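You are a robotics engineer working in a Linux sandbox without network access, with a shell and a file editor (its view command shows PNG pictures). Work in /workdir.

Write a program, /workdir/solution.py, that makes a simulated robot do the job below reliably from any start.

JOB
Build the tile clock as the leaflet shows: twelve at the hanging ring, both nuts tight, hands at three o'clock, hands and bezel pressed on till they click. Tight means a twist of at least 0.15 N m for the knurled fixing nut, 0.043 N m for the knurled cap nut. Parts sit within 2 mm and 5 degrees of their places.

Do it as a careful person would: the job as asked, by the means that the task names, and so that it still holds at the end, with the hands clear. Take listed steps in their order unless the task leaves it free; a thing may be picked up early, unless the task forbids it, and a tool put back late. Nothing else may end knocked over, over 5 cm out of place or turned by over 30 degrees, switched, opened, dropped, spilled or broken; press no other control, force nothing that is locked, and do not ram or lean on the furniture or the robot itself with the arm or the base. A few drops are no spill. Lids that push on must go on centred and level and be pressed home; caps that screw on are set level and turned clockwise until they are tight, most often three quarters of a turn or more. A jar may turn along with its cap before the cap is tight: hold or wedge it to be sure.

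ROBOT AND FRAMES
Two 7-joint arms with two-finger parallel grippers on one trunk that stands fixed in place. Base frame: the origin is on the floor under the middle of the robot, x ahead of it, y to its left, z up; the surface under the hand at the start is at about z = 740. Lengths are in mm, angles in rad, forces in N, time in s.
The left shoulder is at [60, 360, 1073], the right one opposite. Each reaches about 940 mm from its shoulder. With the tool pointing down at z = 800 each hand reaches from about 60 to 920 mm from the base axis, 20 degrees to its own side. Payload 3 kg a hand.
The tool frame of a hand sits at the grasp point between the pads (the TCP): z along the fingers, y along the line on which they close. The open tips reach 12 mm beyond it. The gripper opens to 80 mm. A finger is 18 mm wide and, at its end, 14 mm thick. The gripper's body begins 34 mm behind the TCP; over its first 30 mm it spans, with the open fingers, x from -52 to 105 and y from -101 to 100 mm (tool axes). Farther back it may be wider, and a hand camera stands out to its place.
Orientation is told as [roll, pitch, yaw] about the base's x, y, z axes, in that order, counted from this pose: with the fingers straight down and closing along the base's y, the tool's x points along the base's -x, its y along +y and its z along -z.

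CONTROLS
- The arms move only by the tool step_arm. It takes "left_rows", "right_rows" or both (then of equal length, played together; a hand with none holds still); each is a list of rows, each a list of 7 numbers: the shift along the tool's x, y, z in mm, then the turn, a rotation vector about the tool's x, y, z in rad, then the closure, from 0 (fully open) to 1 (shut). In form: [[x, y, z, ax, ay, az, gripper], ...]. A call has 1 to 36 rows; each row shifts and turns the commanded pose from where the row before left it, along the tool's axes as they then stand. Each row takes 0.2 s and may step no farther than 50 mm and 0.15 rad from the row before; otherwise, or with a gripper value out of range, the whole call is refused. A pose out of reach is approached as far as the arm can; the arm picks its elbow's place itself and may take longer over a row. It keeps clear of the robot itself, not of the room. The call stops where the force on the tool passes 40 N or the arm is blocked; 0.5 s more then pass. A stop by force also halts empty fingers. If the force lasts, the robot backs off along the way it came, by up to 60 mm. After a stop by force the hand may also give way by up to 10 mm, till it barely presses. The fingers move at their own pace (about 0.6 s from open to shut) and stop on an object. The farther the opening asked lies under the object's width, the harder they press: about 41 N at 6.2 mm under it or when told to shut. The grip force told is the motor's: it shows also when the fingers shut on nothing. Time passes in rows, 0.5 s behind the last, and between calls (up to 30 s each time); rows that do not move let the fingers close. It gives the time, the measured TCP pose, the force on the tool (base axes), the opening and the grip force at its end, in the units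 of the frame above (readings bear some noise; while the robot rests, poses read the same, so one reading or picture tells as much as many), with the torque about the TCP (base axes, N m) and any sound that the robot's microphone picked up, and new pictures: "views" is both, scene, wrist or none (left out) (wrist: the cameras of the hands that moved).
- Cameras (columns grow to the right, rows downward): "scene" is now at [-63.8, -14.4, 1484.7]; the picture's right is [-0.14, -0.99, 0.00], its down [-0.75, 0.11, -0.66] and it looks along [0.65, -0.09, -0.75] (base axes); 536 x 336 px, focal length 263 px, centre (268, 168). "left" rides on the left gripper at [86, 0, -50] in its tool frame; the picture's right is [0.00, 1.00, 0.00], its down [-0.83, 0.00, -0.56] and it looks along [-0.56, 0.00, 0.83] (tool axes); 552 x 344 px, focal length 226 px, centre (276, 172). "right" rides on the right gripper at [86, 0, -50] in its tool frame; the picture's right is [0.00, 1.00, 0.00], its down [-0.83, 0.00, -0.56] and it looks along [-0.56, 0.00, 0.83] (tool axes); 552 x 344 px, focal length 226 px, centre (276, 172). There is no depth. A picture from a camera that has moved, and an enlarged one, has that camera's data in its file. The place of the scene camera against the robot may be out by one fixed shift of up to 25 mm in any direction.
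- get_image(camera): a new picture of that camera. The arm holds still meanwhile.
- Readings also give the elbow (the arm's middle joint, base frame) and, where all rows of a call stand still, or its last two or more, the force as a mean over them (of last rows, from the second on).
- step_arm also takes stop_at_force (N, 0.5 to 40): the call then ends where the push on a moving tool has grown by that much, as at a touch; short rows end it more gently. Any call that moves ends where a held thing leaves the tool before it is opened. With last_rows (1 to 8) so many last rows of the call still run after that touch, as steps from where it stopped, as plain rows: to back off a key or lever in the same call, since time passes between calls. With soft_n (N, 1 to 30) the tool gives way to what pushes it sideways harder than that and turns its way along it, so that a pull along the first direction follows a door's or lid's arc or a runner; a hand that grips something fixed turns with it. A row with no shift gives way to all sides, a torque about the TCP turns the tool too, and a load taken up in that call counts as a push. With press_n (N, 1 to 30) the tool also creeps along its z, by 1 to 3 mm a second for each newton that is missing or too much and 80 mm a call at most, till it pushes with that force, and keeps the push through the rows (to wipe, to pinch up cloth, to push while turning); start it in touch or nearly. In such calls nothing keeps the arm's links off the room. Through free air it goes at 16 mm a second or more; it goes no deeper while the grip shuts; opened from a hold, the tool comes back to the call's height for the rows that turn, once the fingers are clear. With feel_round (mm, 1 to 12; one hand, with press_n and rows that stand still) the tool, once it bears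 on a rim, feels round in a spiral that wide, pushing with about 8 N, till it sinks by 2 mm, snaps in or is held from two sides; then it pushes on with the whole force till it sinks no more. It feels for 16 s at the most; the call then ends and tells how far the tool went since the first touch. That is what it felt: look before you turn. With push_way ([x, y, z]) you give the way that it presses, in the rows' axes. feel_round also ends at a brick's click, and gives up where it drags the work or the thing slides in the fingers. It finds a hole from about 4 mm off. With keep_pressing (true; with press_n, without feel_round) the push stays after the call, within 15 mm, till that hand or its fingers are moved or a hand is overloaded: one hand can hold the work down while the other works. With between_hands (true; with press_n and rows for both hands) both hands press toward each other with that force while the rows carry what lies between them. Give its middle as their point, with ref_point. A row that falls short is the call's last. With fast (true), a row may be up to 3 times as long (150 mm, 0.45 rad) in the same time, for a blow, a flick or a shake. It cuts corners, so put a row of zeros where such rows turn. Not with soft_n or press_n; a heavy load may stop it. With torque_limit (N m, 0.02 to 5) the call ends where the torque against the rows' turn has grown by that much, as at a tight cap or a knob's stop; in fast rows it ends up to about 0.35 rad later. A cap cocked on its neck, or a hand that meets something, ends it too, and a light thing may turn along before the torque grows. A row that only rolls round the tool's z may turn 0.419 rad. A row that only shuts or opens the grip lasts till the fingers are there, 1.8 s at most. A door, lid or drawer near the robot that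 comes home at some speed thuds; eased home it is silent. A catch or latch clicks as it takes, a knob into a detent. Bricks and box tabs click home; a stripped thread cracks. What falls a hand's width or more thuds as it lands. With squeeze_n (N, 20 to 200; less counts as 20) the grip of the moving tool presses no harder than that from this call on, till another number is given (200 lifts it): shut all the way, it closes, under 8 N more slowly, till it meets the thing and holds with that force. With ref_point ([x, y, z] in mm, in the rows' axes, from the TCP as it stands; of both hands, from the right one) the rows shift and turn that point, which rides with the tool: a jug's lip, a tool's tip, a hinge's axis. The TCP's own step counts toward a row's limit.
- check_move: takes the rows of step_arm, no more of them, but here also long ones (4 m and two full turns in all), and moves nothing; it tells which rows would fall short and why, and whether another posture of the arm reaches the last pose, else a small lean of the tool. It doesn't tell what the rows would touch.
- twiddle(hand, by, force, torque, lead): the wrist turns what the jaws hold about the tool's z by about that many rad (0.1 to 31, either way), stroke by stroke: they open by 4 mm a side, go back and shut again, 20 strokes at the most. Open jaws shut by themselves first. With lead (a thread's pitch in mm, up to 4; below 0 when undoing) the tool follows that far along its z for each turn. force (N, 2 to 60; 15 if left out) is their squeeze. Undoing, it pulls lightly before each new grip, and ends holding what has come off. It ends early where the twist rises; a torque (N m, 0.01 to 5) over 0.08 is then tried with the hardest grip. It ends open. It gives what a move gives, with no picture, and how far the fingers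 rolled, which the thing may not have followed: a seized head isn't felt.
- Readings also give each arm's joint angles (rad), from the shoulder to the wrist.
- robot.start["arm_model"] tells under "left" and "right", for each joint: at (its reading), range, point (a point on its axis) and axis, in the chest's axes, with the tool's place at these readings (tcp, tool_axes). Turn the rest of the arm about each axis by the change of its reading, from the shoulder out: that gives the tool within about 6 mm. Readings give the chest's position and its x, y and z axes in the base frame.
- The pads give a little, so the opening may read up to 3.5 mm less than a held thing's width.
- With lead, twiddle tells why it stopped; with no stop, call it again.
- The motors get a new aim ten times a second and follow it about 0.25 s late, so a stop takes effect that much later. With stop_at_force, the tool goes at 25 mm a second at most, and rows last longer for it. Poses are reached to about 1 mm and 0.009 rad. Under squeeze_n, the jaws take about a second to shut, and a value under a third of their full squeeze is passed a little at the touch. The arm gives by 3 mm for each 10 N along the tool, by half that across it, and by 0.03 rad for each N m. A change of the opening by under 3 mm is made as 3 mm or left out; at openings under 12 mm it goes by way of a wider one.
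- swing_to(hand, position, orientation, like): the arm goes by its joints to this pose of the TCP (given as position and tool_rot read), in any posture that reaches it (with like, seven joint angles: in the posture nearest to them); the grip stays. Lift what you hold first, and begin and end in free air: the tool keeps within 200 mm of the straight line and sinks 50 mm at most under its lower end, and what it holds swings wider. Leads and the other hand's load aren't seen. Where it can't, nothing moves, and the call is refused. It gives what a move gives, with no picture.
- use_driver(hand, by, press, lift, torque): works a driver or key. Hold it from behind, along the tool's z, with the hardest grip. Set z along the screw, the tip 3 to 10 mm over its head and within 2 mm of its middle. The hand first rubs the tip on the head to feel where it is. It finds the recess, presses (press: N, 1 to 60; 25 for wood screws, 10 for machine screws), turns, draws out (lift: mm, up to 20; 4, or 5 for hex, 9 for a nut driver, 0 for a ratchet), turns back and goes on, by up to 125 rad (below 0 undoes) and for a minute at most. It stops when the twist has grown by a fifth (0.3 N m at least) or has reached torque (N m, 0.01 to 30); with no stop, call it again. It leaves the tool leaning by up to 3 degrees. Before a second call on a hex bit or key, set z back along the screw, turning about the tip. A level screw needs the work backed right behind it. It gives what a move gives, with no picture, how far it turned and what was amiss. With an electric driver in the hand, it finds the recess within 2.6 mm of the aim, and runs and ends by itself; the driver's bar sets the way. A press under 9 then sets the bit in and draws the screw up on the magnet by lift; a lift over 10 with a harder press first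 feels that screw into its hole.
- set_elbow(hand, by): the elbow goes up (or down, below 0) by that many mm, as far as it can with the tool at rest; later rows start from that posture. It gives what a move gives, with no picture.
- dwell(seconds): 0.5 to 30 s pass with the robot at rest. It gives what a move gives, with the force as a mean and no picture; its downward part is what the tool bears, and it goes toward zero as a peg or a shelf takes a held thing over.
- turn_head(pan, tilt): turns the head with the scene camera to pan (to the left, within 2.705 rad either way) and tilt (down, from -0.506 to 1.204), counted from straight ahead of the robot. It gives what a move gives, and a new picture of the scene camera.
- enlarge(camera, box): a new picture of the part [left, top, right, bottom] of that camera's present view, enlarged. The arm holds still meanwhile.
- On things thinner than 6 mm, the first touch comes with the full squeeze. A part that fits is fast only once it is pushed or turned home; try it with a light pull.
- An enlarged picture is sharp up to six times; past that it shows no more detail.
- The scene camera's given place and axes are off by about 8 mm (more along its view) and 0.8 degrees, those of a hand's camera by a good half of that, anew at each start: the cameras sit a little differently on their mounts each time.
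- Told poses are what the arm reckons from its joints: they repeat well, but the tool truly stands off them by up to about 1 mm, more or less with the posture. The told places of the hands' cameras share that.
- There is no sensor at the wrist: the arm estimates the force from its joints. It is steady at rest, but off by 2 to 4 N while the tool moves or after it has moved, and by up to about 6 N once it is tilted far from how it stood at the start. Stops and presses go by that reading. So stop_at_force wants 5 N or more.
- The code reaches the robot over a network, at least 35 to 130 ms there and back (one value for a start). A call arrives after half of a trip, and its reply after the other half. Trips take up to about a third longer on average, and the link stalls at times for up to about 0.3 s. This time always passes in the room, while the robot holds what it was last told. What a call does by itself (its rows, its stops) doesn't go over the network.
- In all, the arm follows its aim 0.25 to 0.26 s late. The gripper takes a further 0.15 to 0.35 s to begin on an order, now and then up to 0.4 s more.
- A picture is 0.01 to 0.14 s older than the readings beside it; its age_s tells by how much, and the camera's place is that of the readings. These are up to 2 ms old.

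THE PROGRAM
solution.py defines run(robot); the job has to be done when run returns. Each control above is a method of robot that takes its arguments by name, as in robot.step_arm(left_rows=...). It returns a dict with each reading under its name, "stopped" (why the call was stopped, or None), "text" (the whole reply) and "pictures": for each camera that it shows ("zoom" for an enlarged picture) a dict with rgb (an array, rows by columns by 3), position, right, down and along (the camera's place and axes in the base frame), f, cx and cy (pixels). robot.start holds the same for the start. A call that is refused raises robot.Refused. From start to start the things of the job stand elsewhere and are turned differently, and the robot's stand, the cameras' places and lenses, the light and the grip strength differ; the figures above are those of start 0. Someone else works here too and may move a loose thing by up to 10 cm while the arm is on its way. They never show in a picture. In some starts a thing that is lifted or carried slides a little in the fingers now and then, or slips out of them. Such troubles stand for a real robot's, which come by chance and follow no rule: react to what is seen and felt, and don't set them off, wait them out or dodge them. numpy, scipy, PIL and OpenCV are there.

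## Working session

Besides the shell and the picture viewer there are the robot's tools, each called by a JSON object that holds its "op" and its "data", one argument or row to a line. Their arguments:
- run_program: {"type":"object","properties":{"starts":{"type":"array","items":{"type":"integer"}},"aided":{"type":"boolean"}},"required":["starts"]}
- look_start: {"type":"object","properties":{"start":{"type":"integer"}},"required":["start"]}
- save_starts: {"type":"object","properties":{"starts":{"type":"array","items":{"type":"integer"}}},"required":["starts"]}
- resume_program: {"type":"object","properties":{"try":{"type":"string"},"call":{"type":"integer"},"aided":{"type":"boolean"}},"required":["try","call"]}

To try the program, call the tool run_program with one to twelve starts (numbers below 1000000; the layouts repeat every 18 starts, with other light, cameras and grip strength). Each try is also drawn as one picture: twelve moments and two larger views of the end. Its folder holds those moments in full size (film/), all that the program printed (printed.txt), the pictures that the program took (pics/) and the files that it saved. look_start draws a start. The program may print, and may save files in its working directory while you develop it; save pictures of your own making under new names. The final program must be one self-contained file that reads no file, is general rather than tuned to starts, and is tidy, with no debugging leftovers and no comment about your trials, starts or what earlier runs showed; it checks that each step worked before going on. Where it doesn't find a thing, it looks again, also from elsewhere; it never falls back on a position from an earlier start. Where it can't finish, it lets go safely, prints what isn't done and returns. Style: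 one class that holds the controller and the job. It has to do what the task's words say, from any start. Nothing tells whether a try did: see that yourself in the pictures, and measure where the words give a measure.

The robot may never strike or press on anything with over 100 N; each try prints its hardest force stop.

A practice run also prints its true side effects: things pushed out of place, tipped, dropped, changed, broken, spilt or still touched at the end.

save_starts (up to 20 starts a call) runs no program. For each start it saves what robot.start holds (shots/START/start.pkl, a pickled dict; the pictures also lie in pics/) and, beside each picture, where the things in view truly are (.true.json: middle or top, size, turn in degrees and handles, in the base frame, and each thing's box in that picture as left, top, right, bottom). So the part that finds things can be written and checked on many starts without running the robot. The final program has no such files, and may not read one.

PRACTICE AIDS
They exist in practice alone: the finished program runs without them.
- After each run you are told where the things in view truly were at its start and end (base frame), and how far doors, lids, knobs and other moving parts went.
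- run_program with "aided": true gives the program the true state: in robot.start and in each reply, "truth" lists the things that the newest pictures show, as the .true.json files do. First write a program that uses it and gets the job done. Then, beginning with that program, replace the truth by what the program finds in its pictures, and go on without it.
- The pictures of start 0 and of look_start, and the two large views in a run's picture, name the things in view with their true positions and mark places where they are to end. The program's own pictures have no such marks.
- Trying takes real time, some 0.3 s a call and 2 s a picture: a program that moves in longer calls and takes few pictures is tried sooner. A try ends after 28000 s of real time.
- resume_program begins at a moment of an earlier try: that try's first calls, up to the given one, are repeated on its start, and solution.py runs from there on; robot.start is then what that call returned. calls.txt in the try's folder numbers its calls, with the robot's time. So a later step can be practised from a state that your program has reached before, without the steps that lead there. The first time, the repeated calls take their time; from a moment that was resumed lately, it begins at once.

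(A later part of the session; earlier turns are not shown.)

```bash
cd /workdir; wc -l clock.py; sed -n 1,420p clock.py
```

```text
1171 clock.py
"""Builds the tile clock with two arms, guided by the hand cameras. Lengths in mm, angles in rad.

Every thing has a frame: a part's lies in the middle of its underside, the case's on the dial at the
spindle with x toward the hanging ring. Things are found by fitting their known edges to pictures.
"""
from itertools import product
from types import SimpleNamespace

import cv2
import numpy as np
from numpy.linalg import inv, norm
from scipy.ndimage import gaussian_filter, map_coordinates, maximum_filter
from scipy.optimize import least_squares
from scipy.spatial import cKDTree
from scipy.spatial.transform import Rotation

HANDS = ("left", "right")
SIDE = {"left": 1.0, "right": -1.0}
OTHER = {"left": "right", "right": "left"}
FINGERS_DOWN = np.diag([-1.0, 1.0, -1.0, 1.0])
FINGERTIP = 12.0
CAMERA_MOUNT = np.array([[0, -0.8268, -0.5625, 86], [1, 0, 0, 0], [0, -0.5625, 0.8268, -50], [0, 0, 0, 1]])
GREY, BRASS, COLOUR = np.array([[0.33, 0.34, 0.33]]), np.array([[0.6, 0.4, 0.0]]), np.eye(3)

HOUR = np.pi / 6
DIAL_HEIGHT = 24.0
SPINDLE_HEIGHT = 37.0
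THREAD_HEIGHT = 20.0
TILE_HEIGHT = 9.93
NUMERALS = ("XII", "I", "II", "III", "IIII", "V", "VI", "VII", "VIII", "IX", "X", "XI")
STEPS = ("XII", "III", "VI", "IX", "I", "II", "IIII", "V", "VII", "VIII", "X", "XI",
         "disc", "washer", "fixing nut", "bezel", "hour hand", "minute hand", "cap nut")
# For each letter: the width of its cell, and each stroke's place at the top, place at the foot and width.
LETTERS = {"I": (4.4, [(0, 0, 2.5)]),
           "V": (11.0, [(-3.6, 0, 2.5), (3.8, 0, 1.4)]),
           "X": (11.0, [(-3.6, 3.6, 2.5), (3.8, -3.8, 1.4)])}


# -------------------------------------------------------------------- frames

def frame(x=0.0, y=0.0, z=0.0, yaw=0.0):
    c, s = np.cos(yaw), np.sin(yaw)
    return np.array([[c, -s, 0, x], [s, c, 0, y], [0, 0, 1, z], [0, 0, 0, 1]], float)


def twist(six):
    """The frame for a shift and a rotation vector."""
    pose = frame(*six[:3])
    pose[:3, :3] = Rotation.from_rotvec(six[3:]).as_matrix()
    return pose


def untwist(pose):
    return np.r_[pose[:3, 3], Rotation.from_matrix(pose[:3, :3]).as_rotvec()]


def carry(pose, points):
    return np.asarray(points, float) @ pose[:3, :3].T + pose[:3, 3]


def wrap(angle):
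    return (angle + np.pi) % (2 * np.pi) - np.pi


def heading(pose):
    return np.arctan2(-pose[0, 1], pose[1, 1])


def turns(count):
    return np.arange(count) * 2 * np.pi / count


def upright(x, y, z, yaw=0.0, lean=0.0):
    """A tool pose; a positive lean points the fingers away from the camera's side."""
    return frame(x, y, z, yaw) @ FINGERS_DOWN @ twist([0, 0, 0, 0, -lean, 0])


def at_height(pose, z):
    return frame(z=z - pose[2, 3]) @ pose


def level(pose):
    return frame(*pose[:3, 3], heading(pose))


def tilt(pose):
    return np.arccos(min(abs(pose[2, 2]), 1))


def resting(pose):
    """A measured pose, made level unless the thing clearly lies aslant."""
    return level(pose) if tilt(pose) < 0.05 else pose


def apart(a, b):
    return norm(a[:2, 3] - b[:2, 3])


def surest(fits, margin=0.0):
    """Of some fits, each a share of agreeing edges and a pose, the first that is within a margin of the best."""
    fits = list(fits)
    best = max(share for share, _ in fits)
    return next(fit for fit in fits if fit[0] >= best - margin)


def grid(xs, ys, zs):
    return np.array(list(product(xs, ys, zs)), float)


# -------------------------------------------------------------------- shapes

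def line_edges(a, b, z, spacing, drop=0.0):
    """Edges are rows of point, normal toward the darker side, tangent and depth of the wall below."""
    a, b = np.asarray(a, float), np.asarray(b, float)
    length = norm(b - a)
    dx, dy = (b - a) / length
    inset = min(2 / length, 0.35)
    along = np.linspace(inset, 1 - inset, max(2, int(length / spacing)))
    return np.array([[*(a + t * (b - a)), z, dy, -dx, 0, dx, dy, 0, drop] for t in along])


def polygon_edges(corners, z, spacing, drop=0.0):
    """An anticlockwise polygon is bright inside, a clockwise one dark."""
    return np.vstack([line_edges(a, b, z, spacing, drop) for a, b in zip(corners, np.roll(corners, -1, 0))])


def circle_edges(radius, z, drop=0.0, count=48, sign=1):
    c, s, o = np.cos(turns(count)), np.sin(turns(count)), np.zeros(count)
    return np.c_[radius * c, radius * s, o + z, sign * c, sign * s, o, -s, c, o, o + drop]


def moved(pose, edges):
    turn = pose[:3, :3].T
    return np.c_[carry(pose, edges[:, :3]), edges[:, 3:6] @ turn, edges[:, 6:9] @ turn, edges[:, 9]]


def wedge(inner, outer, gap):
    """Corners of one hour's sector between two distances from the spindle, a gap short of its borders."""
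    near, far = np.array([inner, outer]) * np.tan(HOUR / 2) - gap / np.cos(HOUR / 2)
    return np.array([[inner, -near], [outer, -far], [outer, far], [inner, near]]) - [65, 0]


def strokes(numeral):
    """The raised strokes of a numeral as clockwise polygons."""
    left = sum(LETTERS[letter][0] for letter in numeral) / 2
    for letter in numeral:
        cell, bars = LETTERS[letter]
        for top, foot, width in bars:
            top, foot, half = left - cell / 2 - top, left - cell / 2 - foot, width / 2
            yield np.array([[-3, foot + half], [18, top + half], [18, top - half], [-3, foot - half]], np.float32)
        left -= cell


def inked(numeral, points):
    return np.any([[cv2.pointPolygonTest(stroke, point, True) > -0.1 for point in points[:, :2].tolist()]
                   for stroke in strokes(numeral)], axis=0)


def numeral_edges(numeral):
    edges = np.vstack([polygon_edges(stroke, TILE_HEIGHT, 3.5, -0.55) for stroke in strokes(numeral)])
    return edges[~inked(numeral, edges[:, :2] - 1.2 * edges[:, 3:5])]


def pointer_edges(half_outline):
    """The edges of a clock hand from one side of its blade, tail first."""
    side = np.array(half_outline, float)
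    blade = polygon_edges(np.vstack([side * [1, -1], side[-2::-1]]), 1.5, 2.5, 1.5)
    hub = circle_edges(7.5, 5, 5)
    return np.vstack([blade[np.abs(blade[:, 0]) > 12], hub[np.abs(hub[:, 1]) > 3]])


def thing(edges, colour, yaws, body=None, grain=3.0, **more):
    """How a thing looks, the turns in which it is sought, and the points of its body that the hands must miss."""
    return SimpleNamespace(edges=edges, colour=colour, yaws=np.array(yaws, float), round=len(yaws) == 1,
                           body=edges[:, :3] if body is None else body, grain=grain, **more)


def tile(hour):
    numeral = numeral_edges(NUMERALS[hour])
    return thing(np.vstack([TILE_FACE, polygon_edges(TILE, TILE_HEIGHT, 3, TILE_HEIGHT), numeral]), GREY, turns(36),
                 np.vstack([TILE_FACE[:, :3], grid((-12, 0, 12), (-5, 5), (TILE_HEIGHT,))]), marks=numeral,
                 handle=(3, 0, TILE_HEIGHT), ink=inked(NUMERALS[hour], FACE_POINTS), rise=10,
                 seat=frame(yaw=-hour * HOUR) @ frame(65, 0, -4), entry=4, catch=0, width=50,
                 grips=[upright(0, 0, FINGERTIP + 5, yaw) for yaw in (-np.pi / 2, np.pi / 2)])


def spindle_part(edges, rest, seat, catch, width, tips, hour=None, **more):
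    """A part that rests on the board and goes over the spindle, where it catches some way above its seat.

    tips is the fingertips' height over its underside.
    """
    top = THREAD_HEIGHT if seat < THREAD_HEIGHT else SPINDLE_HEIGHT
    return thing(np.vstack(edges), COLOUR, [0] if hour is None else turns(90), grain=1.2, rest=frame(*rest),
                 seat=frame(z=seat, yaw=-(hour or 0) * HOUR), entry=top - seat, catch=catch, width=width, rise=16,
                 grips=[upright(0, 0, FINGERTIP + tips, yaw) for yaw in turns(12 if hour is None else 2)], **more)


def tint(radius, z, least, most):
    """A circle on a part's top, and the range of its colour from blue (-1) to brass (1)."""
    return SimpleNamespace(points=circle_edges(radius, z)[:, :3], least=least, most=most)


TILE = wedge(40.15, 89.83, 1.75)
TILE_FACE = polygon_edges(TILE, TILE_HEIGHT, 3)
FACE_POINTS = grid(np.arange(-2, 17, 0.5), np.arange(-13, 13.1, 0.5), (TILE_HEIGHT + 0.3,))
POCKET = moved(frame(65), polygon_edges(wedge(39.2, 90.6, 1.0)[::-1], 0, 5))
POCKET[POCKET[:, 0] < 39.3, 2] = -0.3
RIM = circle_edges(99.35, 0.2, 0, 96)
RING = moved(frame(124.35, 0, -12.9), np.vstack([circle_edges(13.65, 0, 0, 24)[np.r_[:9, 16:24]],
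                                                 circle_edges(8.6, 0, 0, 16, -1)]))
SLOPE = np.array([[1, 0, 0.55, -8], [0, 1, 0, 0], [0, 0, 1, 0], [0, 0, 0, 1]])
THINGS = {
    "tile": thing(TILE_FACE, GREY, turns(36)),
    **{numeral: tile(hour) for hour, numeral in enumerate(NUMERALS)},
    "disc": spindle_part([circle_edges(29, 2.3, 2.3, 72), circle_edges(5.4, 8, 0, 16, -1)],
                         (7.4, 62.1, 16), 0, 0, 24, 3.2, tint=tint(20, 2.3, -1, 0)),
    "washer": spindle_part([circle_edges(11, 3), circle_edges(5.4, 3, 0, 24, -1)],
                           (0, 0, 17), 8, 0, 22, -0.5, tint=tint(8.2, 3, -0.13, 0.17)),
    "fixing nut": spindle_part([circle_edges(11.7, 7), circle_edges(5, 7, 0, 24, -1)],
                               (48, 0.2, 14), 11, 9, 24, 1.0, tint=tint(8.5, 7, 0.1, 1),
                               thread=SimpleNamespace(pitch=1.5, squeeze=20, torque=0.15, last_squeeze=40)),
    "hour hand": spindle_part([pointer_edges([(-17, 4.4), (-7.5, 2.7), (8, 2.3), (39, 1.7), (39.1, 5), (44, 6.5),
                                              (50, 2.3), (58, 0)])], (83.6, 76.4, 18), 20, 1, 15, 0.7, hour=3, top=5),
    "minute hand": spindle_part([pointer_edges([(-17, 3.5), (-7.5, 2.2), (8, 1.9), (69, 1.2), (69.1, 3), (72, 4),
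                                                (76.5, 1.5), (82, 0)])], (103.9, 38.5, 18), 25, 1, 15, 0.7, hour=0, top=5),
    "cap nut": spindle_part([circle_edges(7, 9, 9)], (94, 0.4, 13.5), 30, 4.3, 14, 2.5, tint=tint(4, 11, 0.1, 1),
                            thread=SimpleNamespace(pitch=0.7, squeeze=15, torque=0.06, last_squeeze=28)),
    "bezel": thing(np.vstack([circle_edges(86, 10.6, 0, 144, -1), circle_edges(101.45, 14.3, 4, 48)]), COLOUR, [0],
                   np.vstack([circle_edges(r, 14, 0, 72)[:, :3] for r in (87, 104)]),
                   seat=frame(z=-4), entry=12, catch=1.2, width=18, rise=14, top=17,
                   grips=[frame(yaw=place) @ upright(95, 0, FINGERTIP + 8, yaw)
                          for place in turns(18) for yaw in (-np.pi / 2, np.pi / 2)]),
    "case": thing(RIM, BRASS, [0],
                  np.vstack([circle_edges(107, -4, 0, 96), RING, *[circle_edges(r, 0, 0, r // 2) for r in range(20, 101, 16)],
                             *[circle_edges(r, z, 0, 8) for r, z in ((5, 8), (5, 16), (3, 25), (2, SPINDLE_HEIGHT))]])[:, :3],
                  handle=(0, 0, 31)),
    "board": thing(polygon_edges([(-27.5, -21.3), (195, -21.3), (195, 101.8), (-27.5, 101.8)], 10, 5),
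                   np.array([[1.0, 0, 0]]), np.linspace(-1.4, 1.4, 57), handle=(58, 36, 10)),
    "leaflet": thing(line_edges((0, 216), (0, -216), 0, 8), GREY, np.linspace(-0.4, 0.4, 21),
                     carry(SLOPE, grid((0,), np.arange(-232, 233, 16), np.arange(0, 270, 16))),
                     zone=(frame(850, -50), (170, 150))),
    "wall": thing(line_edges((0, 200), (0, -200), 0, 8), GREY, np.linspace(-0.4, 0.4, 21),
                  grid((-5,), np.arange(-400, 401, 25), np.arange(20, 400, 40)), 6,
                  zone=(frame(600, 560, 0, np.pi / 2), (170, 0))),
}
ON_BOARD = [name for name in STEPS if hasattr(THINGS[name], "rest")]

# Heights of the tool over the table: for carrying and close looks, and for looking over the whole table.
HOVER, OVERVIEW = 100.0, 340.0
PARKED = {"left": upright(420, 340, 1080), "right": upright(420, -500, 1080)}
STATIONS = (("left", 660, 230), ("left", 400, 230), ("right", 660, -280), ("right", 400, -280),
            ("right", 520, -480), ("right", 560, -60), ("left", 300, 60), ("left", 540, 300))
# Views of the dial for calibrating a camera: turn, lean, and how far the camera stands back and above.
CALIBRATION = ((0, 0, 130, 200), (-1.9, 0, 120, 180), (1.2, 0, 120, 180),
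               (1.2, 0.5, 180, 160), (0, -0.3, 60, 170), (0, 0, 110, 125))


class ClockBuilder:
    """A step that goes wrong raises RuntimeError; the part is then sought afresh and the step is tried again."""

    def __init__(self, robot):
        self.robot = robot
        self.now = robot.start
        self.lens = {hand: robot.start["pictures"][hand] for hand in HANDS}
        self.mount = {hand: CAMERA_MOUNT for hand in HANDS}
        self.closure = {hand: 0.0 for hand in HANDS}
        self.hand = "left"
        self.heights = {hand: 740.0 for hand in HANDS}
        self.surveyed = False
        self.snapped = False  # whether the part in work has been heard to snap home
        self.places = {}  # where each loose thing was last seen
        self.fitted = {}  # the parts that are in the clock, in the case's frame
        self.load = None  # the name of the part in the working hand
        self.held = None  # that part's pose in the tool's frame

    # ---------------------------------------------------------------- the arms

    def act(self, control, **args):
        reply = getattr(self.robot, control)(**args)
        if "left_position" in reply:
            self.now = reply
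        self.snapped |= any(word in str(reply.get("heard")) for word in ("snap", "click"))
        return reply

    def tool(self):
        pose = frame(*self.now[self.hand + "_position"])
        pose[:3, :3] = Rotation.from_euler("xyz", self.now[self.hand + "_tool_rot"]).as_matrix()
        return pose @ FINGERS_DOWN

    @property
    def table(self):
        """The table's height as the working arm reckons it."""
        return self.heights[self.hand]

    def opening(self):
        return self.now[self.hand + "_gripper_width"]

    @staticmethod
    def shoulder(hand):
        return np.array([60.0, 360.0 * SIDE[hand], 1073.0])

    def bearing(self, hand, pose):
        dx, dy = pose[:2, 3] - self.shoulder(hand)[:2]
        return np.arctan2(dy, dx)

    def wrist_turn(self, hand, pose):
        """How far the last joint stands from the middle of its range."""
        return wrap(heading(pose) - self.bearing(hand, pose) + SIDE[hand] * np.pi / 4)

    def reach(self, hand, pose):
        """How much farther the arm could stretch; the wrist joint sits on a circle behind the tool."""
        axis = pose[:3, 2]
        way = self.shoulder(hand) - pose[:3, 3] + 220 * axis
        along = way @ axis
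        return 706 - np.hypot(along, norm(way - along * axis) - 88)

    def everything(self):
        return {**self.places, **{name: self.places["case"] @ pose for name, pose in self.fitted.items()}}

    def obstacles(self, without=()):
        return np.vstack([np.zeros((1, 3))] + [carry(pose, THINGS[name].body)
                                               for name, pose in self.everything().items() if name not in without])

    @staticmethod
    def clearance(pose, opening, obstacles, load=None):
        """The least distance of some points from the hand, taken as a few boxes, and from a load's points."""
        half = opening / 2
        boxes = np.array([[(-9, half, -10), (9, half + 14, FINGERTIP)], [(-11, half, -22), (11, half + 28, -10)],
                          [(-14, half, -34), (14, half + 60, -22)], [(-52, 0, -108), (30, 103, -34)],
                          [(30, 0, -100), (112, 20, -40)], [(-80, 0, -260), (80, 80, -108)]])
        points = carry(inv(pose), obstacles)
        mirrored = np.c_[points[:, 0], np.abs(points[:, 1]), points[:, 2]]
        gaps = [np.maximum(low - mirrored, mirrored - high) for low, high in boxes]
        if load is not None:
            gaps.append(np.maximum(load.min(0) - points, points - load.max(0)))
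        return norm(np.maximum(gaps, 0), axis=2).min()

    def strain(self, hand, pose, opening, obstacles):
        """Small for a comfortable pose; infinite for one out of reach or too close to something."""
        reach, wrist = self.reach(hand, pose), 2.75 - abs(self.wrist_turn(hand, pose))
        if reach <= 0 or wrist <= 0 or apart(pose, PARKED[OTHER[hand]]) < 240:
            return np.inf
        room = self.clearance(pose, opening, obstacles) - 1.5
        return 30 / (reach + 5) + max(reach - 320, 0) / 40 + 0.5 / (wrist + 0.1) + 5 / (room + 1) if room > 0 else np.inf

    def between(self, start, goal, step):
        """Poses from start to goal that turn the way round which the wrist allows."""
        ends = []
        for pose in (start, goal):
            yaw = self.wrist_turn(self.hand, pose) + self.bearing(self.hand, pose) - SIDE[self.hand] * np.pi / 4
            ends.append(np.r_[pose[:3, 3], yaw, untwist(inv(upright(0, 0, 0, yaw)) @ pose)[3:]])
        change = ends[1] - ends[0]
        count = int(max(norm(change[:3]) / step, norm(change[3:]) / 0.13)) + 1
        return [upright(*p[:4]) @ twist(np.r_[0, 0, 0, p[4:]]) for p in np.linspace(*ends, count + 1)[1:]]

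    def play(self, steps, **options):
        rows = [[*map(float, step), self.closure[self.hand]] for step in steps]
        return self.act("step_arm", **{self.hand + "_rows": rows}, **options)["stopped"]

    def stay(self, count, **options):
        return self.play(np.zeros((count, 6)), **options)

    def move(self, *goals, step=45.0, **options):
        """Goes through the goals in straight lines; tells why it was stopped, if it was."""
        poses = [self.tool()]
        for goal in goals:
            poses += self.between(poses[-1], goal, step)
        for first in range(1, len(poses), 36):
            way = [self.tool()] + poses[first:first + 36]
            stopped = self.play([untwist(inv(a) @ b) for a, b in zip(way, way[1:])], **options)
            if stopped:
                return stopped
        return None

    def go(self, *goals, **options):
        stopped = self.move(*goals, **options)
        if stopped or norm(self.tool()[:3, 3] - goals[-1][:3, 3]) > 20:
            raise RuntimeError(stopped or "the arm fell short")

    def lower(self, goal):
        """Goes on gently until it is at the goal or touches something; tells how far short it ended."""
        self.move(goal, step=5, stop_at_force=7)
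        return self.tool()[2, 3] - goal[2, 3]

    def sink(self, depth):
        """Goes straight down by as much, past light touches, until the load bears."""
        goal = frame(z=-depth) @ self.tool()
        for _ in range(3):
            before = self.tool()[2, 3]
            if self.lower(at_height(self.tool(), goal[2, 3])) < 2.5 or before - self.tool()[2, 3] < 0.6:
                return

    def rise(self):
        pose = self.tool()
        if pose[2, 3] < self.table + HOVER - 5:
            self.go(at_height(pose, self.table + HOVER), step=15)

    def settle(self, goal, point=(0, 0, 0)):
        """Nudges the tool until a point that rides with it stands where it would with the tool at the goal."""
        for tolerance in (0.35, 0.4, 0.5, 0.6, 0.7):
            error = carry(goal, point) - carry(self.tool(), point)
            off = np.abs(error) > tolerance * np.array([1, 1, 1.6])
            if not off.any():
                return
            nudge = off * np.sign(error) * np.clip(np.abs(error), 0.55, 3)
            self.play([np.r_[nudge @ self.tool()[:3, :3], 0, 0, 0]])

    def posture(self, pose):
        """Joint angles for a tool pose with the elbow straight up, where it keeps clear of the wall."""
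        upper, fore, axis = np.hypot(316, 82.5), np.hypot(384, 82.5), pose[:3, 2]
        bearing = self.bearing(self.hand, pose @ frame(z=-207))
        outward = np.array([np.cos(bearing), np.sin(bearing), 0])
        pitch = np.arctan2(-axis @ outward, -axis[2])
        wrist = pose[:3, 3] - 207 * axis - self.shoulder(self.hand)
        out, up = wrist @ outward - 88 * np.cos(pitch), wrist[2] + 88 * np.sin(pitch)
        span = min(np.hypot(out, up), upper + fore - 1)
        shoulder = np.arctan2(out, up) - np.arccos((upper ** 2 + span ** 2 - fore ** 2) / (2 * upper * span)) - 0.255
        elbow = np.arccos((span ** 2 - upper ** 2 - fore ** 2) / (2 * upper * fore)) + 0.467
        return [-SIDE[self.hand] * bearing, shoulder, 0, elbow, 0, np.pi - shoulder - elbow + pitch,
                SIDE[self.hand] * self.wrist_turn(self.hand, pose) - np.pi / 4]
```

```bash
cd /workdir; sed -n 420,800p clock.py
```

```text
                SIDE[self.hand] * self.wrist_turn(self.hand, pose) - np.pi / 4]

    def swing(self, pose):
        stopped = self.act("swing_to", hand=self.hand, position=pose[:3, 3].tolist(), like=self.posture(pose),
                           orientation=Rotation.from_matrix((pose @ FINGERS_DOWN)[:3, :3]).as_euler("xyz").tolist())["stopped"]
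        if stopped:
            raise RuntimeError(stopped)

    def travel(self, goal):
        """Takes the empty hand over to a pose, in short swings, at the lowest height that clears everything."""
        obstacles = self.obstacles()
        sag = min(70 * self.now[self.hand + "_joint angles"][2] ** 2, 80)  # while a swivelled elbow comes upright
        for height in self.table + HOVER + sag + np.array([0, 30, 60, 100, 160, 240]):
            start, end = (at_height(pose, max(height, pose[2, 3])) for pose in (self.tool(), goal))
            way = self.between(start, end, 25)
            if all(self.clearance(pose, self.opening(), obstacles) > 6 for pose in way):
                break
        if start[2, 3] > self.tool()[2, 3] + 5:
            self.go(start, step=15)
        for leg in np.array_split(way, norm(end[:3, 3] - start[:3, 3]) // 180 + 1):
            self.swing(leg[-1])
        if end[2, 3] > goal[2, 3] + 5:
            self.go(goal)

    def convey(self, goal):
        """Carries the load to above a pose, low over whatever lies below it, so that it has not far to fall."""
        start, obstacles, body = self.tool(), self.obstacles([self.load]), THINGS[self.load].body
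        load = carry(self.held, np.vstack([body, body * [1, 1, 0]]))

        def lowest(pose):
            z = self.table + 160
            while z > min(start[2, 3], self.table + 50) and self.clearance(at_height(pose, z - 2), self.opening(), obstacles, load) > 6:
                z -= 2
            return z

        way = [start] + self.between(start, at_height(goal, start[2, 3]), 20)
        self.go(*map(at_height, way, maximum_filter([lowest(pose) for pose in way], 3)), step=25)

    def jaws(self, opening, squeeze=200):
        self.closure[self.hand] = float(np.clip(1 - opening / 80, 0, 1))
        self.stay(2, squeeze_n=squeeze)

    def park(self):
        if apart(self.tool(), PARKED[self.hand]) > 20:
            self.rise()
            self.travel(PARKED[self.hand])

    def use(self, hand):
        """Makes a hand the working one and takes the other out of its way."""
        self.hand = OTHER[hand]
        self.park()
        self.hand = hand

    def nearer_hand(self, pose):
        return min(HANDS, key=lambda hand: apart(frame(*self.shoulder(hand)), pose))

    # ---------------------------------------------------------------- the cameras

    def look(self, points=None, margin=0.0):
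        """A picture from the working hand's camera, enlarged round the points where some are given."""
        tool = self.tool()
        if points is None:
            picture = self.act("get_image", camera=self.hand)["pictures"][self.hand]
        else:
            lens = self.lens[self.hand]
            size = np.array(lens["rgb"].shape[1::-1], float)
            points = np.vstack([points + shift for shift in grid((-margin, margin), (-margin, margin), (0,))])
            uv = np.clip(self.project({**lens, "eye": tool @ self.mount[self.hand]}, points), 0, size)
            half = size / 2 * np.clip(np.max(np.ptp(uv, axis=0) / size), 1 / 6, 0.99)
            middle = np.clip((uv.min(0) + uv.max(0)) / 2, half, size - half)
            box = np.r_[middle - half, middle + half].tolist()
            picture = self.act("enlarge", camera=self.hand, box=box)["pictures"]["zoom"]
        axes = np.array([picture["right"], picture["down"], picture["along"]], float).T
        tool[:3, :3] = Rotation.from_matrix(axes @ CAMERA_MOUNT[:3, :3].T).as_matrix()
        view = {**picture, "tool": tool, "eye": tool @ self.mount[self.hand]}
        half = self.opening() / 2
        tip = grid((-10.5, 10.5), (half - 1.5, half + 16), (-12, 12.5))
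        root = np.vstack([tip[tip[:, 2] < 0], grid((-14, 14), (half + 12, half + 62), (-36,))])
        return self.covered(view, [carry(tool, solid * [1, side, 1]) for solid in (tip, root) for side in (1, -1)])

    def look_at(self, name, pose, margin):
        return self.look(carry(pose, THINGS[name].edges[:, :3]), margin)

    def covered(self, view, solids):
        """The view with the pixels blanked that some convex solids hide."""
        mask = np.zeros(view["rgb"].shape[:2], np.uint8)
        for corners in solids:
            cv2.fillConvexPoly(mask, cv2.convexHull(np.rint(self.project(view, corners)).astype(np.int32)), 1)
        pixels = view["pixels"] if "pixels" in view else gaussian_filter(view["rgb"].astype(float), (0.9, 0.9, 0))
        return {**view, "pixels": np.where(mask[..., None], np.nan, pixels)}

    @staticmethod
    def project(view, points):
        seen = carry(inv(view["eye"]), points)
        return seen[..., :2] / np.maximum(seen[..., 2:], 1.0) * view["f"] + [view["cx"] - 0.5, view["cy"] - 0.5]

    @staticmethod
    def sample(view, colour, uv):
        """Layers of weighted colour at some pixels; with a single layer, edges count by their sign."""
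        layers = np.moveaxis(view["pixels"] @ colour.T, 2, 0)
        return np.array([map_coordinates(layer, [uv[..., 1], uv[..., 0]], order=1, cval=np.nan) for layer in layers])

    def search(self, view, shape, pose, half):
        """Scores and poses, best first, at which a shape shows within half of a level pose."""
        edges, grain = shape.edges, shape.grain
        size = int(norm(edges[:, :2], axis=1).max() / grain) + 2
        xs, ys = (np.arange(-n, n + 1) * grain for n in np.ceil(np.broadcast_to(half, 2) / grain) + size)
        plane = np.dstack([*np.meshgrid(xs, ys), np.full((len(ys), len(xs)), np.median(edges[:, 2]))])
        plan = self.sample(view, shape.colour, self.project(view, carry(pose, plane)))
        dy, dx = np.nan_to_num(np.gradient(plan, axis=(1, 2)))
        power = min(len(plan), 2)
        field = np.sum((-dx - 1j * dy) ** power, 0) / np.sum(dx * dx + dy * dy + 16, 0) ** (power / 2)
        field = cv2.GaussianBlur(np.dstack([field.real, field.imag]).astype(np.float32), (0, 0), 0.8)
        scores = []
        for yaw in shape.yaws:
            turned = moved(frame(yaw=yaw), edges)
            normals = (turned[:, 3] + 1j * turned[:, 4]) ** power / len(edges)
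            columns, rows = np.rint(turned[:, :2] / grain).astype(int).T + size
            pattern = np.zeros((2 * size + 1, 2 * size + 1, 2), np.float32)
            np.add.at(pattern, (rows, columns), np.c_[normals.real, normals.imag])
            scores.append(cv2.matchTemplate(field, pattern, cv2.TM_CCORR))
        best, which = np.max(scores, 0), np.argmax(scores, 0)
        peaks = zip(*np.nonzero((best == maximum_filter(best, size)) & (best > 0.2)))
        return [(best[r, c], pose @ frame(xs[c + size], ys[r + size], 0, shape.yaws[which[r, c]]))
                for r, c in sorted(peaks, key=lambda peak: -best[peak])]

    def match(self, view, shape, pose, span):
        """Where the picture changes most steeply across each edge, within span mm of its expected place.

        A wall that faces the camera is taken at its foot.
        """
        edges = shape.edges.copy()
        eye = carry(inv(pose), view["eye"][:3, 3])
        edges[:, 2] -= edges[:, 9] * (np.sum((eye - edges[:, :3]) * edges[:, 3:6], 1) > 0)
        placed = moved(pose, edges)
        uv = self.project(view, placed[:, :3])
        along, outward = (self.project(view, placed[:, :3] + 0.1 * way) - uv for way in (placed[:, 6:9], placed[:, 3:6]))
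        across = along[:, ::-1] * [1, -1] / np.maximum(norm(along, axis=1, keepdims=True), 1e-9)
        across *= np.sign(np.sum(outward * across, 1, keepdims=True))
        scale = view["f"] / np.maximum(carry(inv(view["eye"]), placed[:, :3])[:, 2], 1.0)
        reach = np.clip(span * np.median(scale), 2.5, 60)
        steps = np.arange(-reach - 1, reach + 1.25, 0.5)
        profile = self.sample(view, shape.colour, uv[:, None] + steps[:, None] * across[:, None])
        fall = profile[..., :-2] - profile[..., 2:]
        fall = fall[0] if len(fall) == 1 else norm(fall, axis=0)
        shown = ~np.isnan(fall).any(1)
        fall = np.nan_to_num(fall)
        peak = np.clip(fall.argmax(1), 1, fall.shape[1] - 2)
        before, top, after = (fall[np.arange(len(fall)), peak + k] for k in (-1, 0, 1))
        offset = steps[peak + 1] + 0.25 * (before - after) / np.minimum(before - 2 * top + after, -1e-6)
        found = shown & (top > 3) & (top >= before) & (top >= after)
        return SimpleNamespace(points=edges[found, :3], uv=(uv + offset[:, None] * across)[found],
                               across=across[found], scale=scale[found], shown=shown.sum())

    def misses(self, view, pose, matched):
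        """How far, in mm, a posed thing's edges lie from where they were matched."""
        return np.sum((self.project(view, carry(pose, matched.points)) - matched.uv) * matched.across, 1) / matched.scale

    @staticmethod
    def softened(misses, scale):
        return np.sign(misses) * np.sqrt(np.log1p((misses / scale) ** 2))

    def fit(self, views, shape, pose, slack, spans=(3, 1.5, 0.7)):
        """Fits a shape's edges to pictures; slack is the play sideways, in height, in tilt and in turn.

        Gives the share of the edges in sight that agree, in the worst of the pictures, and the pose.
        """
        slack = np.array(slack, float)[[0, 0, 1, 2, 2, 3]]
        change = np.zeros(6)
        for span in spans:
            pairs = [(view, self.match(view, shape, pose @ twist(change * slack), span)) for view in views]

            def misses(x):
                return np.concatenate([self.misses(view, pose @ twist(x * slack), matched) for view, matched in pairs])

            weight = 4 / np.sqrt(16 + len(misses(change)))
            change = least_squares(lambda x: np.r_[weight * self.softened(misses(x), 0.05 + span / 8), x],
                                   change, max_nfev=15).x
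        pose = pose @ twist(change * slack)
        return min(np.sum(np.abs(self.misses(view, pose, matched)) < 0.25 + 0.7 / matched.scale)
                   / max(matched.shown, len(shape.edges) / 4) for view, matched in pairs), pose

    def spot(self, view, name, guess, half, astray=False):
        """The best fit of a thing within half of a guess; one that has gone astray may lie higher, lower or aslant."""
        shape = THINGS[name]
        starts = [guess] + [pose for _, pose in self.search(view, shape, level(guess), half)[:2]]
        slack = (*((10, 10, 0.1) if astray else (4, 0.5, 0.005)), 0.001 if shape.round else 0.1)
        return surest(self.fit([view], shape, start, slack) for start in starts)

    def identify(self, view, kind, pose):
        """The name of the thing at a pose, or None: a tile goes by its numeral, a round part by its colour."""
        if kind in ("tile", *NUMERALS):
            face = self.sample(view, GREY, self.project(view, carry(pose, FACE_POINTS)))[0]
            if np.isnan(face).any() or face.std() < 3:
                return None
            likeness = {numeral: -np.corrcoef(face, THINGS[numeral].ink)[0, 1] for numeral in NUMERALS}
            numeral = max(likeness, key=likeness.get)
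            return numeral if likeness[numeral] > 0.7 else None
        if hasattr(THINGS[kind], "tint"):
            expected = THINGS[kind].tint
            red, _, blue = self.sample(view, COLOUR, self.project(view, carry(pose, expected.points)))
            shades = ((red - blue) / (red + blue + 1))[red < 245]
            if len(shades) > 10 and not expected.least < np.median(shades) < expected.most:
                return None
        return kind

    # ---------------------------------------------------------------- finding things

    def bezel_is_on(self):
        places = self.everything()
        return "bezel" in places and "case" in places and apart(places["bezel"], places["case"]) < 10

    def dial(self):
        """The case's edges as they show with the parts fitted so far."""
        edges = [RING] + ([] if self.bezel_is_on() else [RIM])
        for hour, numeral in enumerate(NUMERALS):
            if numeral in self.fitted:
                edges.append(moved(self.fitted[numeral], THINGS[numeral].marks[::3]))
            else:
                beside = [NUMERALS[(hour + step) % 12] in self.fitted for step in (1, -1)]
                hidden = beside[0] & (POCKET[:, 4] > 0.9) | beside[1] & (POCKET[:, 4] < -0.9)
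                edges.append(moved(frame(yaw=-hour * HOUR), POCKET[~hidden]))
        return thing(np.vstack(edges), BRASS, turns(12))

    def fit_case(self, view, guess, spans=(2.5, 1.2, 0.7)):
        if self.mount[self.hand] is CAMERA_MOUNT:
            share, pose = self.sweep_dial(view, guess)
        else:
            share, pose = self.fit([view], self.dial(), guess, (5, 0.5, 0.001, 0.05), spans)
        return share, level(pose)

    def sweep_dial(self, view, guess):
        """Fits the dial freely, for a camera whose place is not yet known well enough to trust distances."""
        dial = thing(self.dial().edges, BRASS, (-0.03, -0.015, 0, 0.015, 0.03), grain=1.5)
        starts = [found for rise in range(-20, 21, 4) for found in self.search(view, dial, frame(z=rise) @ guess, 30)[:1]]
        return self.fit([view], dial, surest(starts or [(0, guess)])[1], (5, 5, 0.02, 0.03), (4, 2, 1))

    def spot_case(self, view, guess):
        """The best fit of the case near a guess of its middle; the hanging ring tells its turn."""
        outline, inset = ("bezel", THINGS["bezel"].seat) if self.bezel_is_on() else ("case", frame())
        middle = level(self.spot(view, outline, guess @ inset, 20)[1] @ inv(inset))
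        poses = [pose for _, pose in self.search(view, thing(RING, BRASS, turns(360), grain=1.5), middle, 0)]
        return surest(self.fit_case(view, pose @ frame(yaw=turn), (4, 2, 1))
                      for pose in poses or [middle] for turn in (0, -0.05, 0.05))

    def recognise(self, kind, guess, astray):
        """Takes a closer look at a likely spot; gives the name of the thing there, which is noted, or None."""
        view = self.look_at(kind, guess, 30 if kind == "case" else 15)
        share, pose = self.spot_case(view, guess) if kind == "case" else self.spot(view, kind, guess, 10, astray)
        name = self.identify(view, kind, pose)
        if share < 0.5 or name is None or name in self.fitted:
            return None
        self.note(name, pose)
        return name

    def scan(self, wanted, astray=False):
        """Seeks things in one wide picture; gives those that are still wanted."""
        view, wanted = self.look(), list(wanted)
        kinds = {name: "tile" if name in NUMERALS else name for name in wanted}
        for kind in dict.fromkeys(kinds.values()):
            shape = THINGS[kind]
            if hasattr(shape, "zone"):
                middle, half = shape.zone
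                for score, pose in self.search(view, shape, at_height(middle, self.table), half)[:1]:
                    if score > 0.75:
                        self.places[kind] = pose
                        wanted.remove(kind)
                continue
            x, y, z = view["tool"][:3, 3]
            floors = [DIAL_HEIGHT] if kind == "case" else [0, 15, 30] if astray else [0]
            guesses = [found for floor in floors
                       for found in self.search(view, shape, frame(x, y, self.table + floor), 1.25 * (z - self.table))]
            known = [pose[:3, 3] for name, pose in self.everything().items()
                     if name not in wanted and not {name, kind} & {"board", "case", "bezel"}]
            chances = 4 if astray else 2
            for _, guess in sorted(guesses, key=lambda found: -found[0]):
                if not chances or kind not in [kinds[name] for name in wanted]:
                    break
                if all(self.off_sight(view, guess[:3, 3], point) > 8 for point in known):
                    name = self.recognise(kind, guess, astray)
                    known.append(guess[:3, 3])
                    chances -= name is None
                    wanted = [other for other in wanted if other != name]
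        return wanted

    @staticmethod
    def off_sight(view, target, point):
        """How far a point lies from the line of sight to a target."""
        sight = target - view["eye"][:3, 3]
        return norm(np.cross(point - target, sight)) / norm(sight)

    def find(self, wanted, astray=False):
        """Seeks things from one station after another; gives those that were not found."""
        for hand, x, y in STATIONS:
            if wanted:
                self.use(hand)
                self.travel(upright(x, y, self.table + OVERVIEW))
                wanted = self.scan(wanted, astray)
        return wanted

    def viewpoint(self, middle, turn, lean, back, above):
        """A tool pose with the camera on a thing, drawn back to where the arm reaches it and has room."""
        yaw = self.bearing(self.hand, middle) + turn * SIDE[self.hand]
        pose = upright(0, 0, 0, yaw, lean)
        pose[:3, 3] = middle[:3, 3] + carry(frame(yaw=yaw), (-back, 0, above)) - carry(pose, CAMERA_MOUNT[:3, 3])
        homeward = frame(*carry(frame(yaw=self.bearing(self.hand, middle)), (-10, 0, 3)))
        obstacles = self.obstacles()
        for _ in range(40):
            if self.reach(self.hand, pose) < 10 or self.clearance(pose, 80, obstacles) < 15:
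                pose = homeward @ pose
        return pose

    def seek(self, name):
        """Finds a thing afresh: from several sides round where it was last seen, then from all stations."""
        if name in self.places:
            last = at_height(self.places[name], self.table)
            self.use(self.nearer_hand(last))
            self.jaws(80)
            for turn, above in ((0, 260), (-1.5, 220), (1.2, 220)):
                self.travel(self.viewpoint(last, turn, 0, 0.5 * above, above))
                if not self.scan([name], name in STEPS):
                    return
        if self.find([name], name in STEPS):
            raise RuntimeError(f"the {name} is nowhere to be seen")

    def calibrate(self):
        """Finds how the working hand's camera sits on its mount, and the table's height, from views of the dial."""
        dial, case, pairs = self.dial(), at_height(self.places["case"], self.table + DIAL_HEIGHT), []
        self.jaws(80)
        for station in CALIBRATION:
            self.travel(self.viewpoint(case, *station))
            view = self.look_at("case", case, 5)
            share, pose = self.sweep_dial(view, case)
            if share > 0.6:
                pairs.append((view, self.match(view, dial, pose, 1)))
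        if len(pairs) < 4:
            raise RuntimeError("too few views of the dial")

        def misses(x):
            off = [self.misses({**view, "eye": view["tool"] @ CAMERA_MOUNT @ twist(x[:6])}, case @ twist(x[6:12]), matched)
                   - x[12] / matched.scale for view, matched in pairs]
            return np.r_[0.3 * self.softened(np.concatenate(off), 0.3), x[:3] / 8, x[3:6] / 0.01, x[8] / 5, x[9:11] / 0.003]

        x = least_squares(misses, np.zeros(13), x_scale="jac").x
        self.mount[self.hand] = CAMERA_MOUNT @ twist(x[:6])
        self.places["case"] = level(case @ twist(x[6:12]))
        self.heights[self.hand] = self.places["case"][2, 3] - DIAL_HEIGHT

    def track_case(self):
        """Measures the case afresh from where the hand is; gives the picture."""
        case = self.places["case"]
        view = self.look_at("case", case, 10)
        if self.load and self.load != "bezel":
            corners = carry(view["tool"] @ self.held, THINGS[self.load].body)
            view = self.covered(view, [np.vstack([corners + [0, 0, 2], corners - [0, 0, 12]])])
        share, pose = self.fit_case(view, at_height(case, self.table + DIAL_HEIGHT))
        if share < 0.5:
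            share, pose = self.spot_case(view, at_height(case, self.table + DIAL_HEIGHT))
        if share < 0.5:
            raise RuntimeError("the case is not where it was")
        self.places["case"] = pose
        return view

    # ---------------------------------------------------------------- handling parts

    def plan(self, name, source, target):
        """The easiest way to take a part from one pose to another: strain, hand, grip and the pose it ends in."""
        part, options = THINGS[name], []
        around = self.obstacles([name])
        beside = self.obstacles([name, "case", *self.fitted]) if apart(target, self.places["case"]) < 70 else around
        for hand in HANDS:
            picks = [self.strain(hand, level(source) @ grip, part.width + 10, around) for grip in part.grips]
            puts = [self.strain(hand, target @ grip, part.width + 7, beside) for grip in part.grips]
            pairs = [(np.argmin(picks), np.argmin(puts))] if part.round else [(k, k) for k in range(len(picks))]
            options += [SimpleNamespace(strain=picks[a] + puts[b], hand=hand, grip=part.grips[a],
                                        end=target @ part.grips[b] @ inv(part.grips[a])) for a, b in pairs]
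        return min(options, key=lambda option: option.strain)

    def seat(self, name):
        return self.places["case"] @ THINGS[name].seat
```

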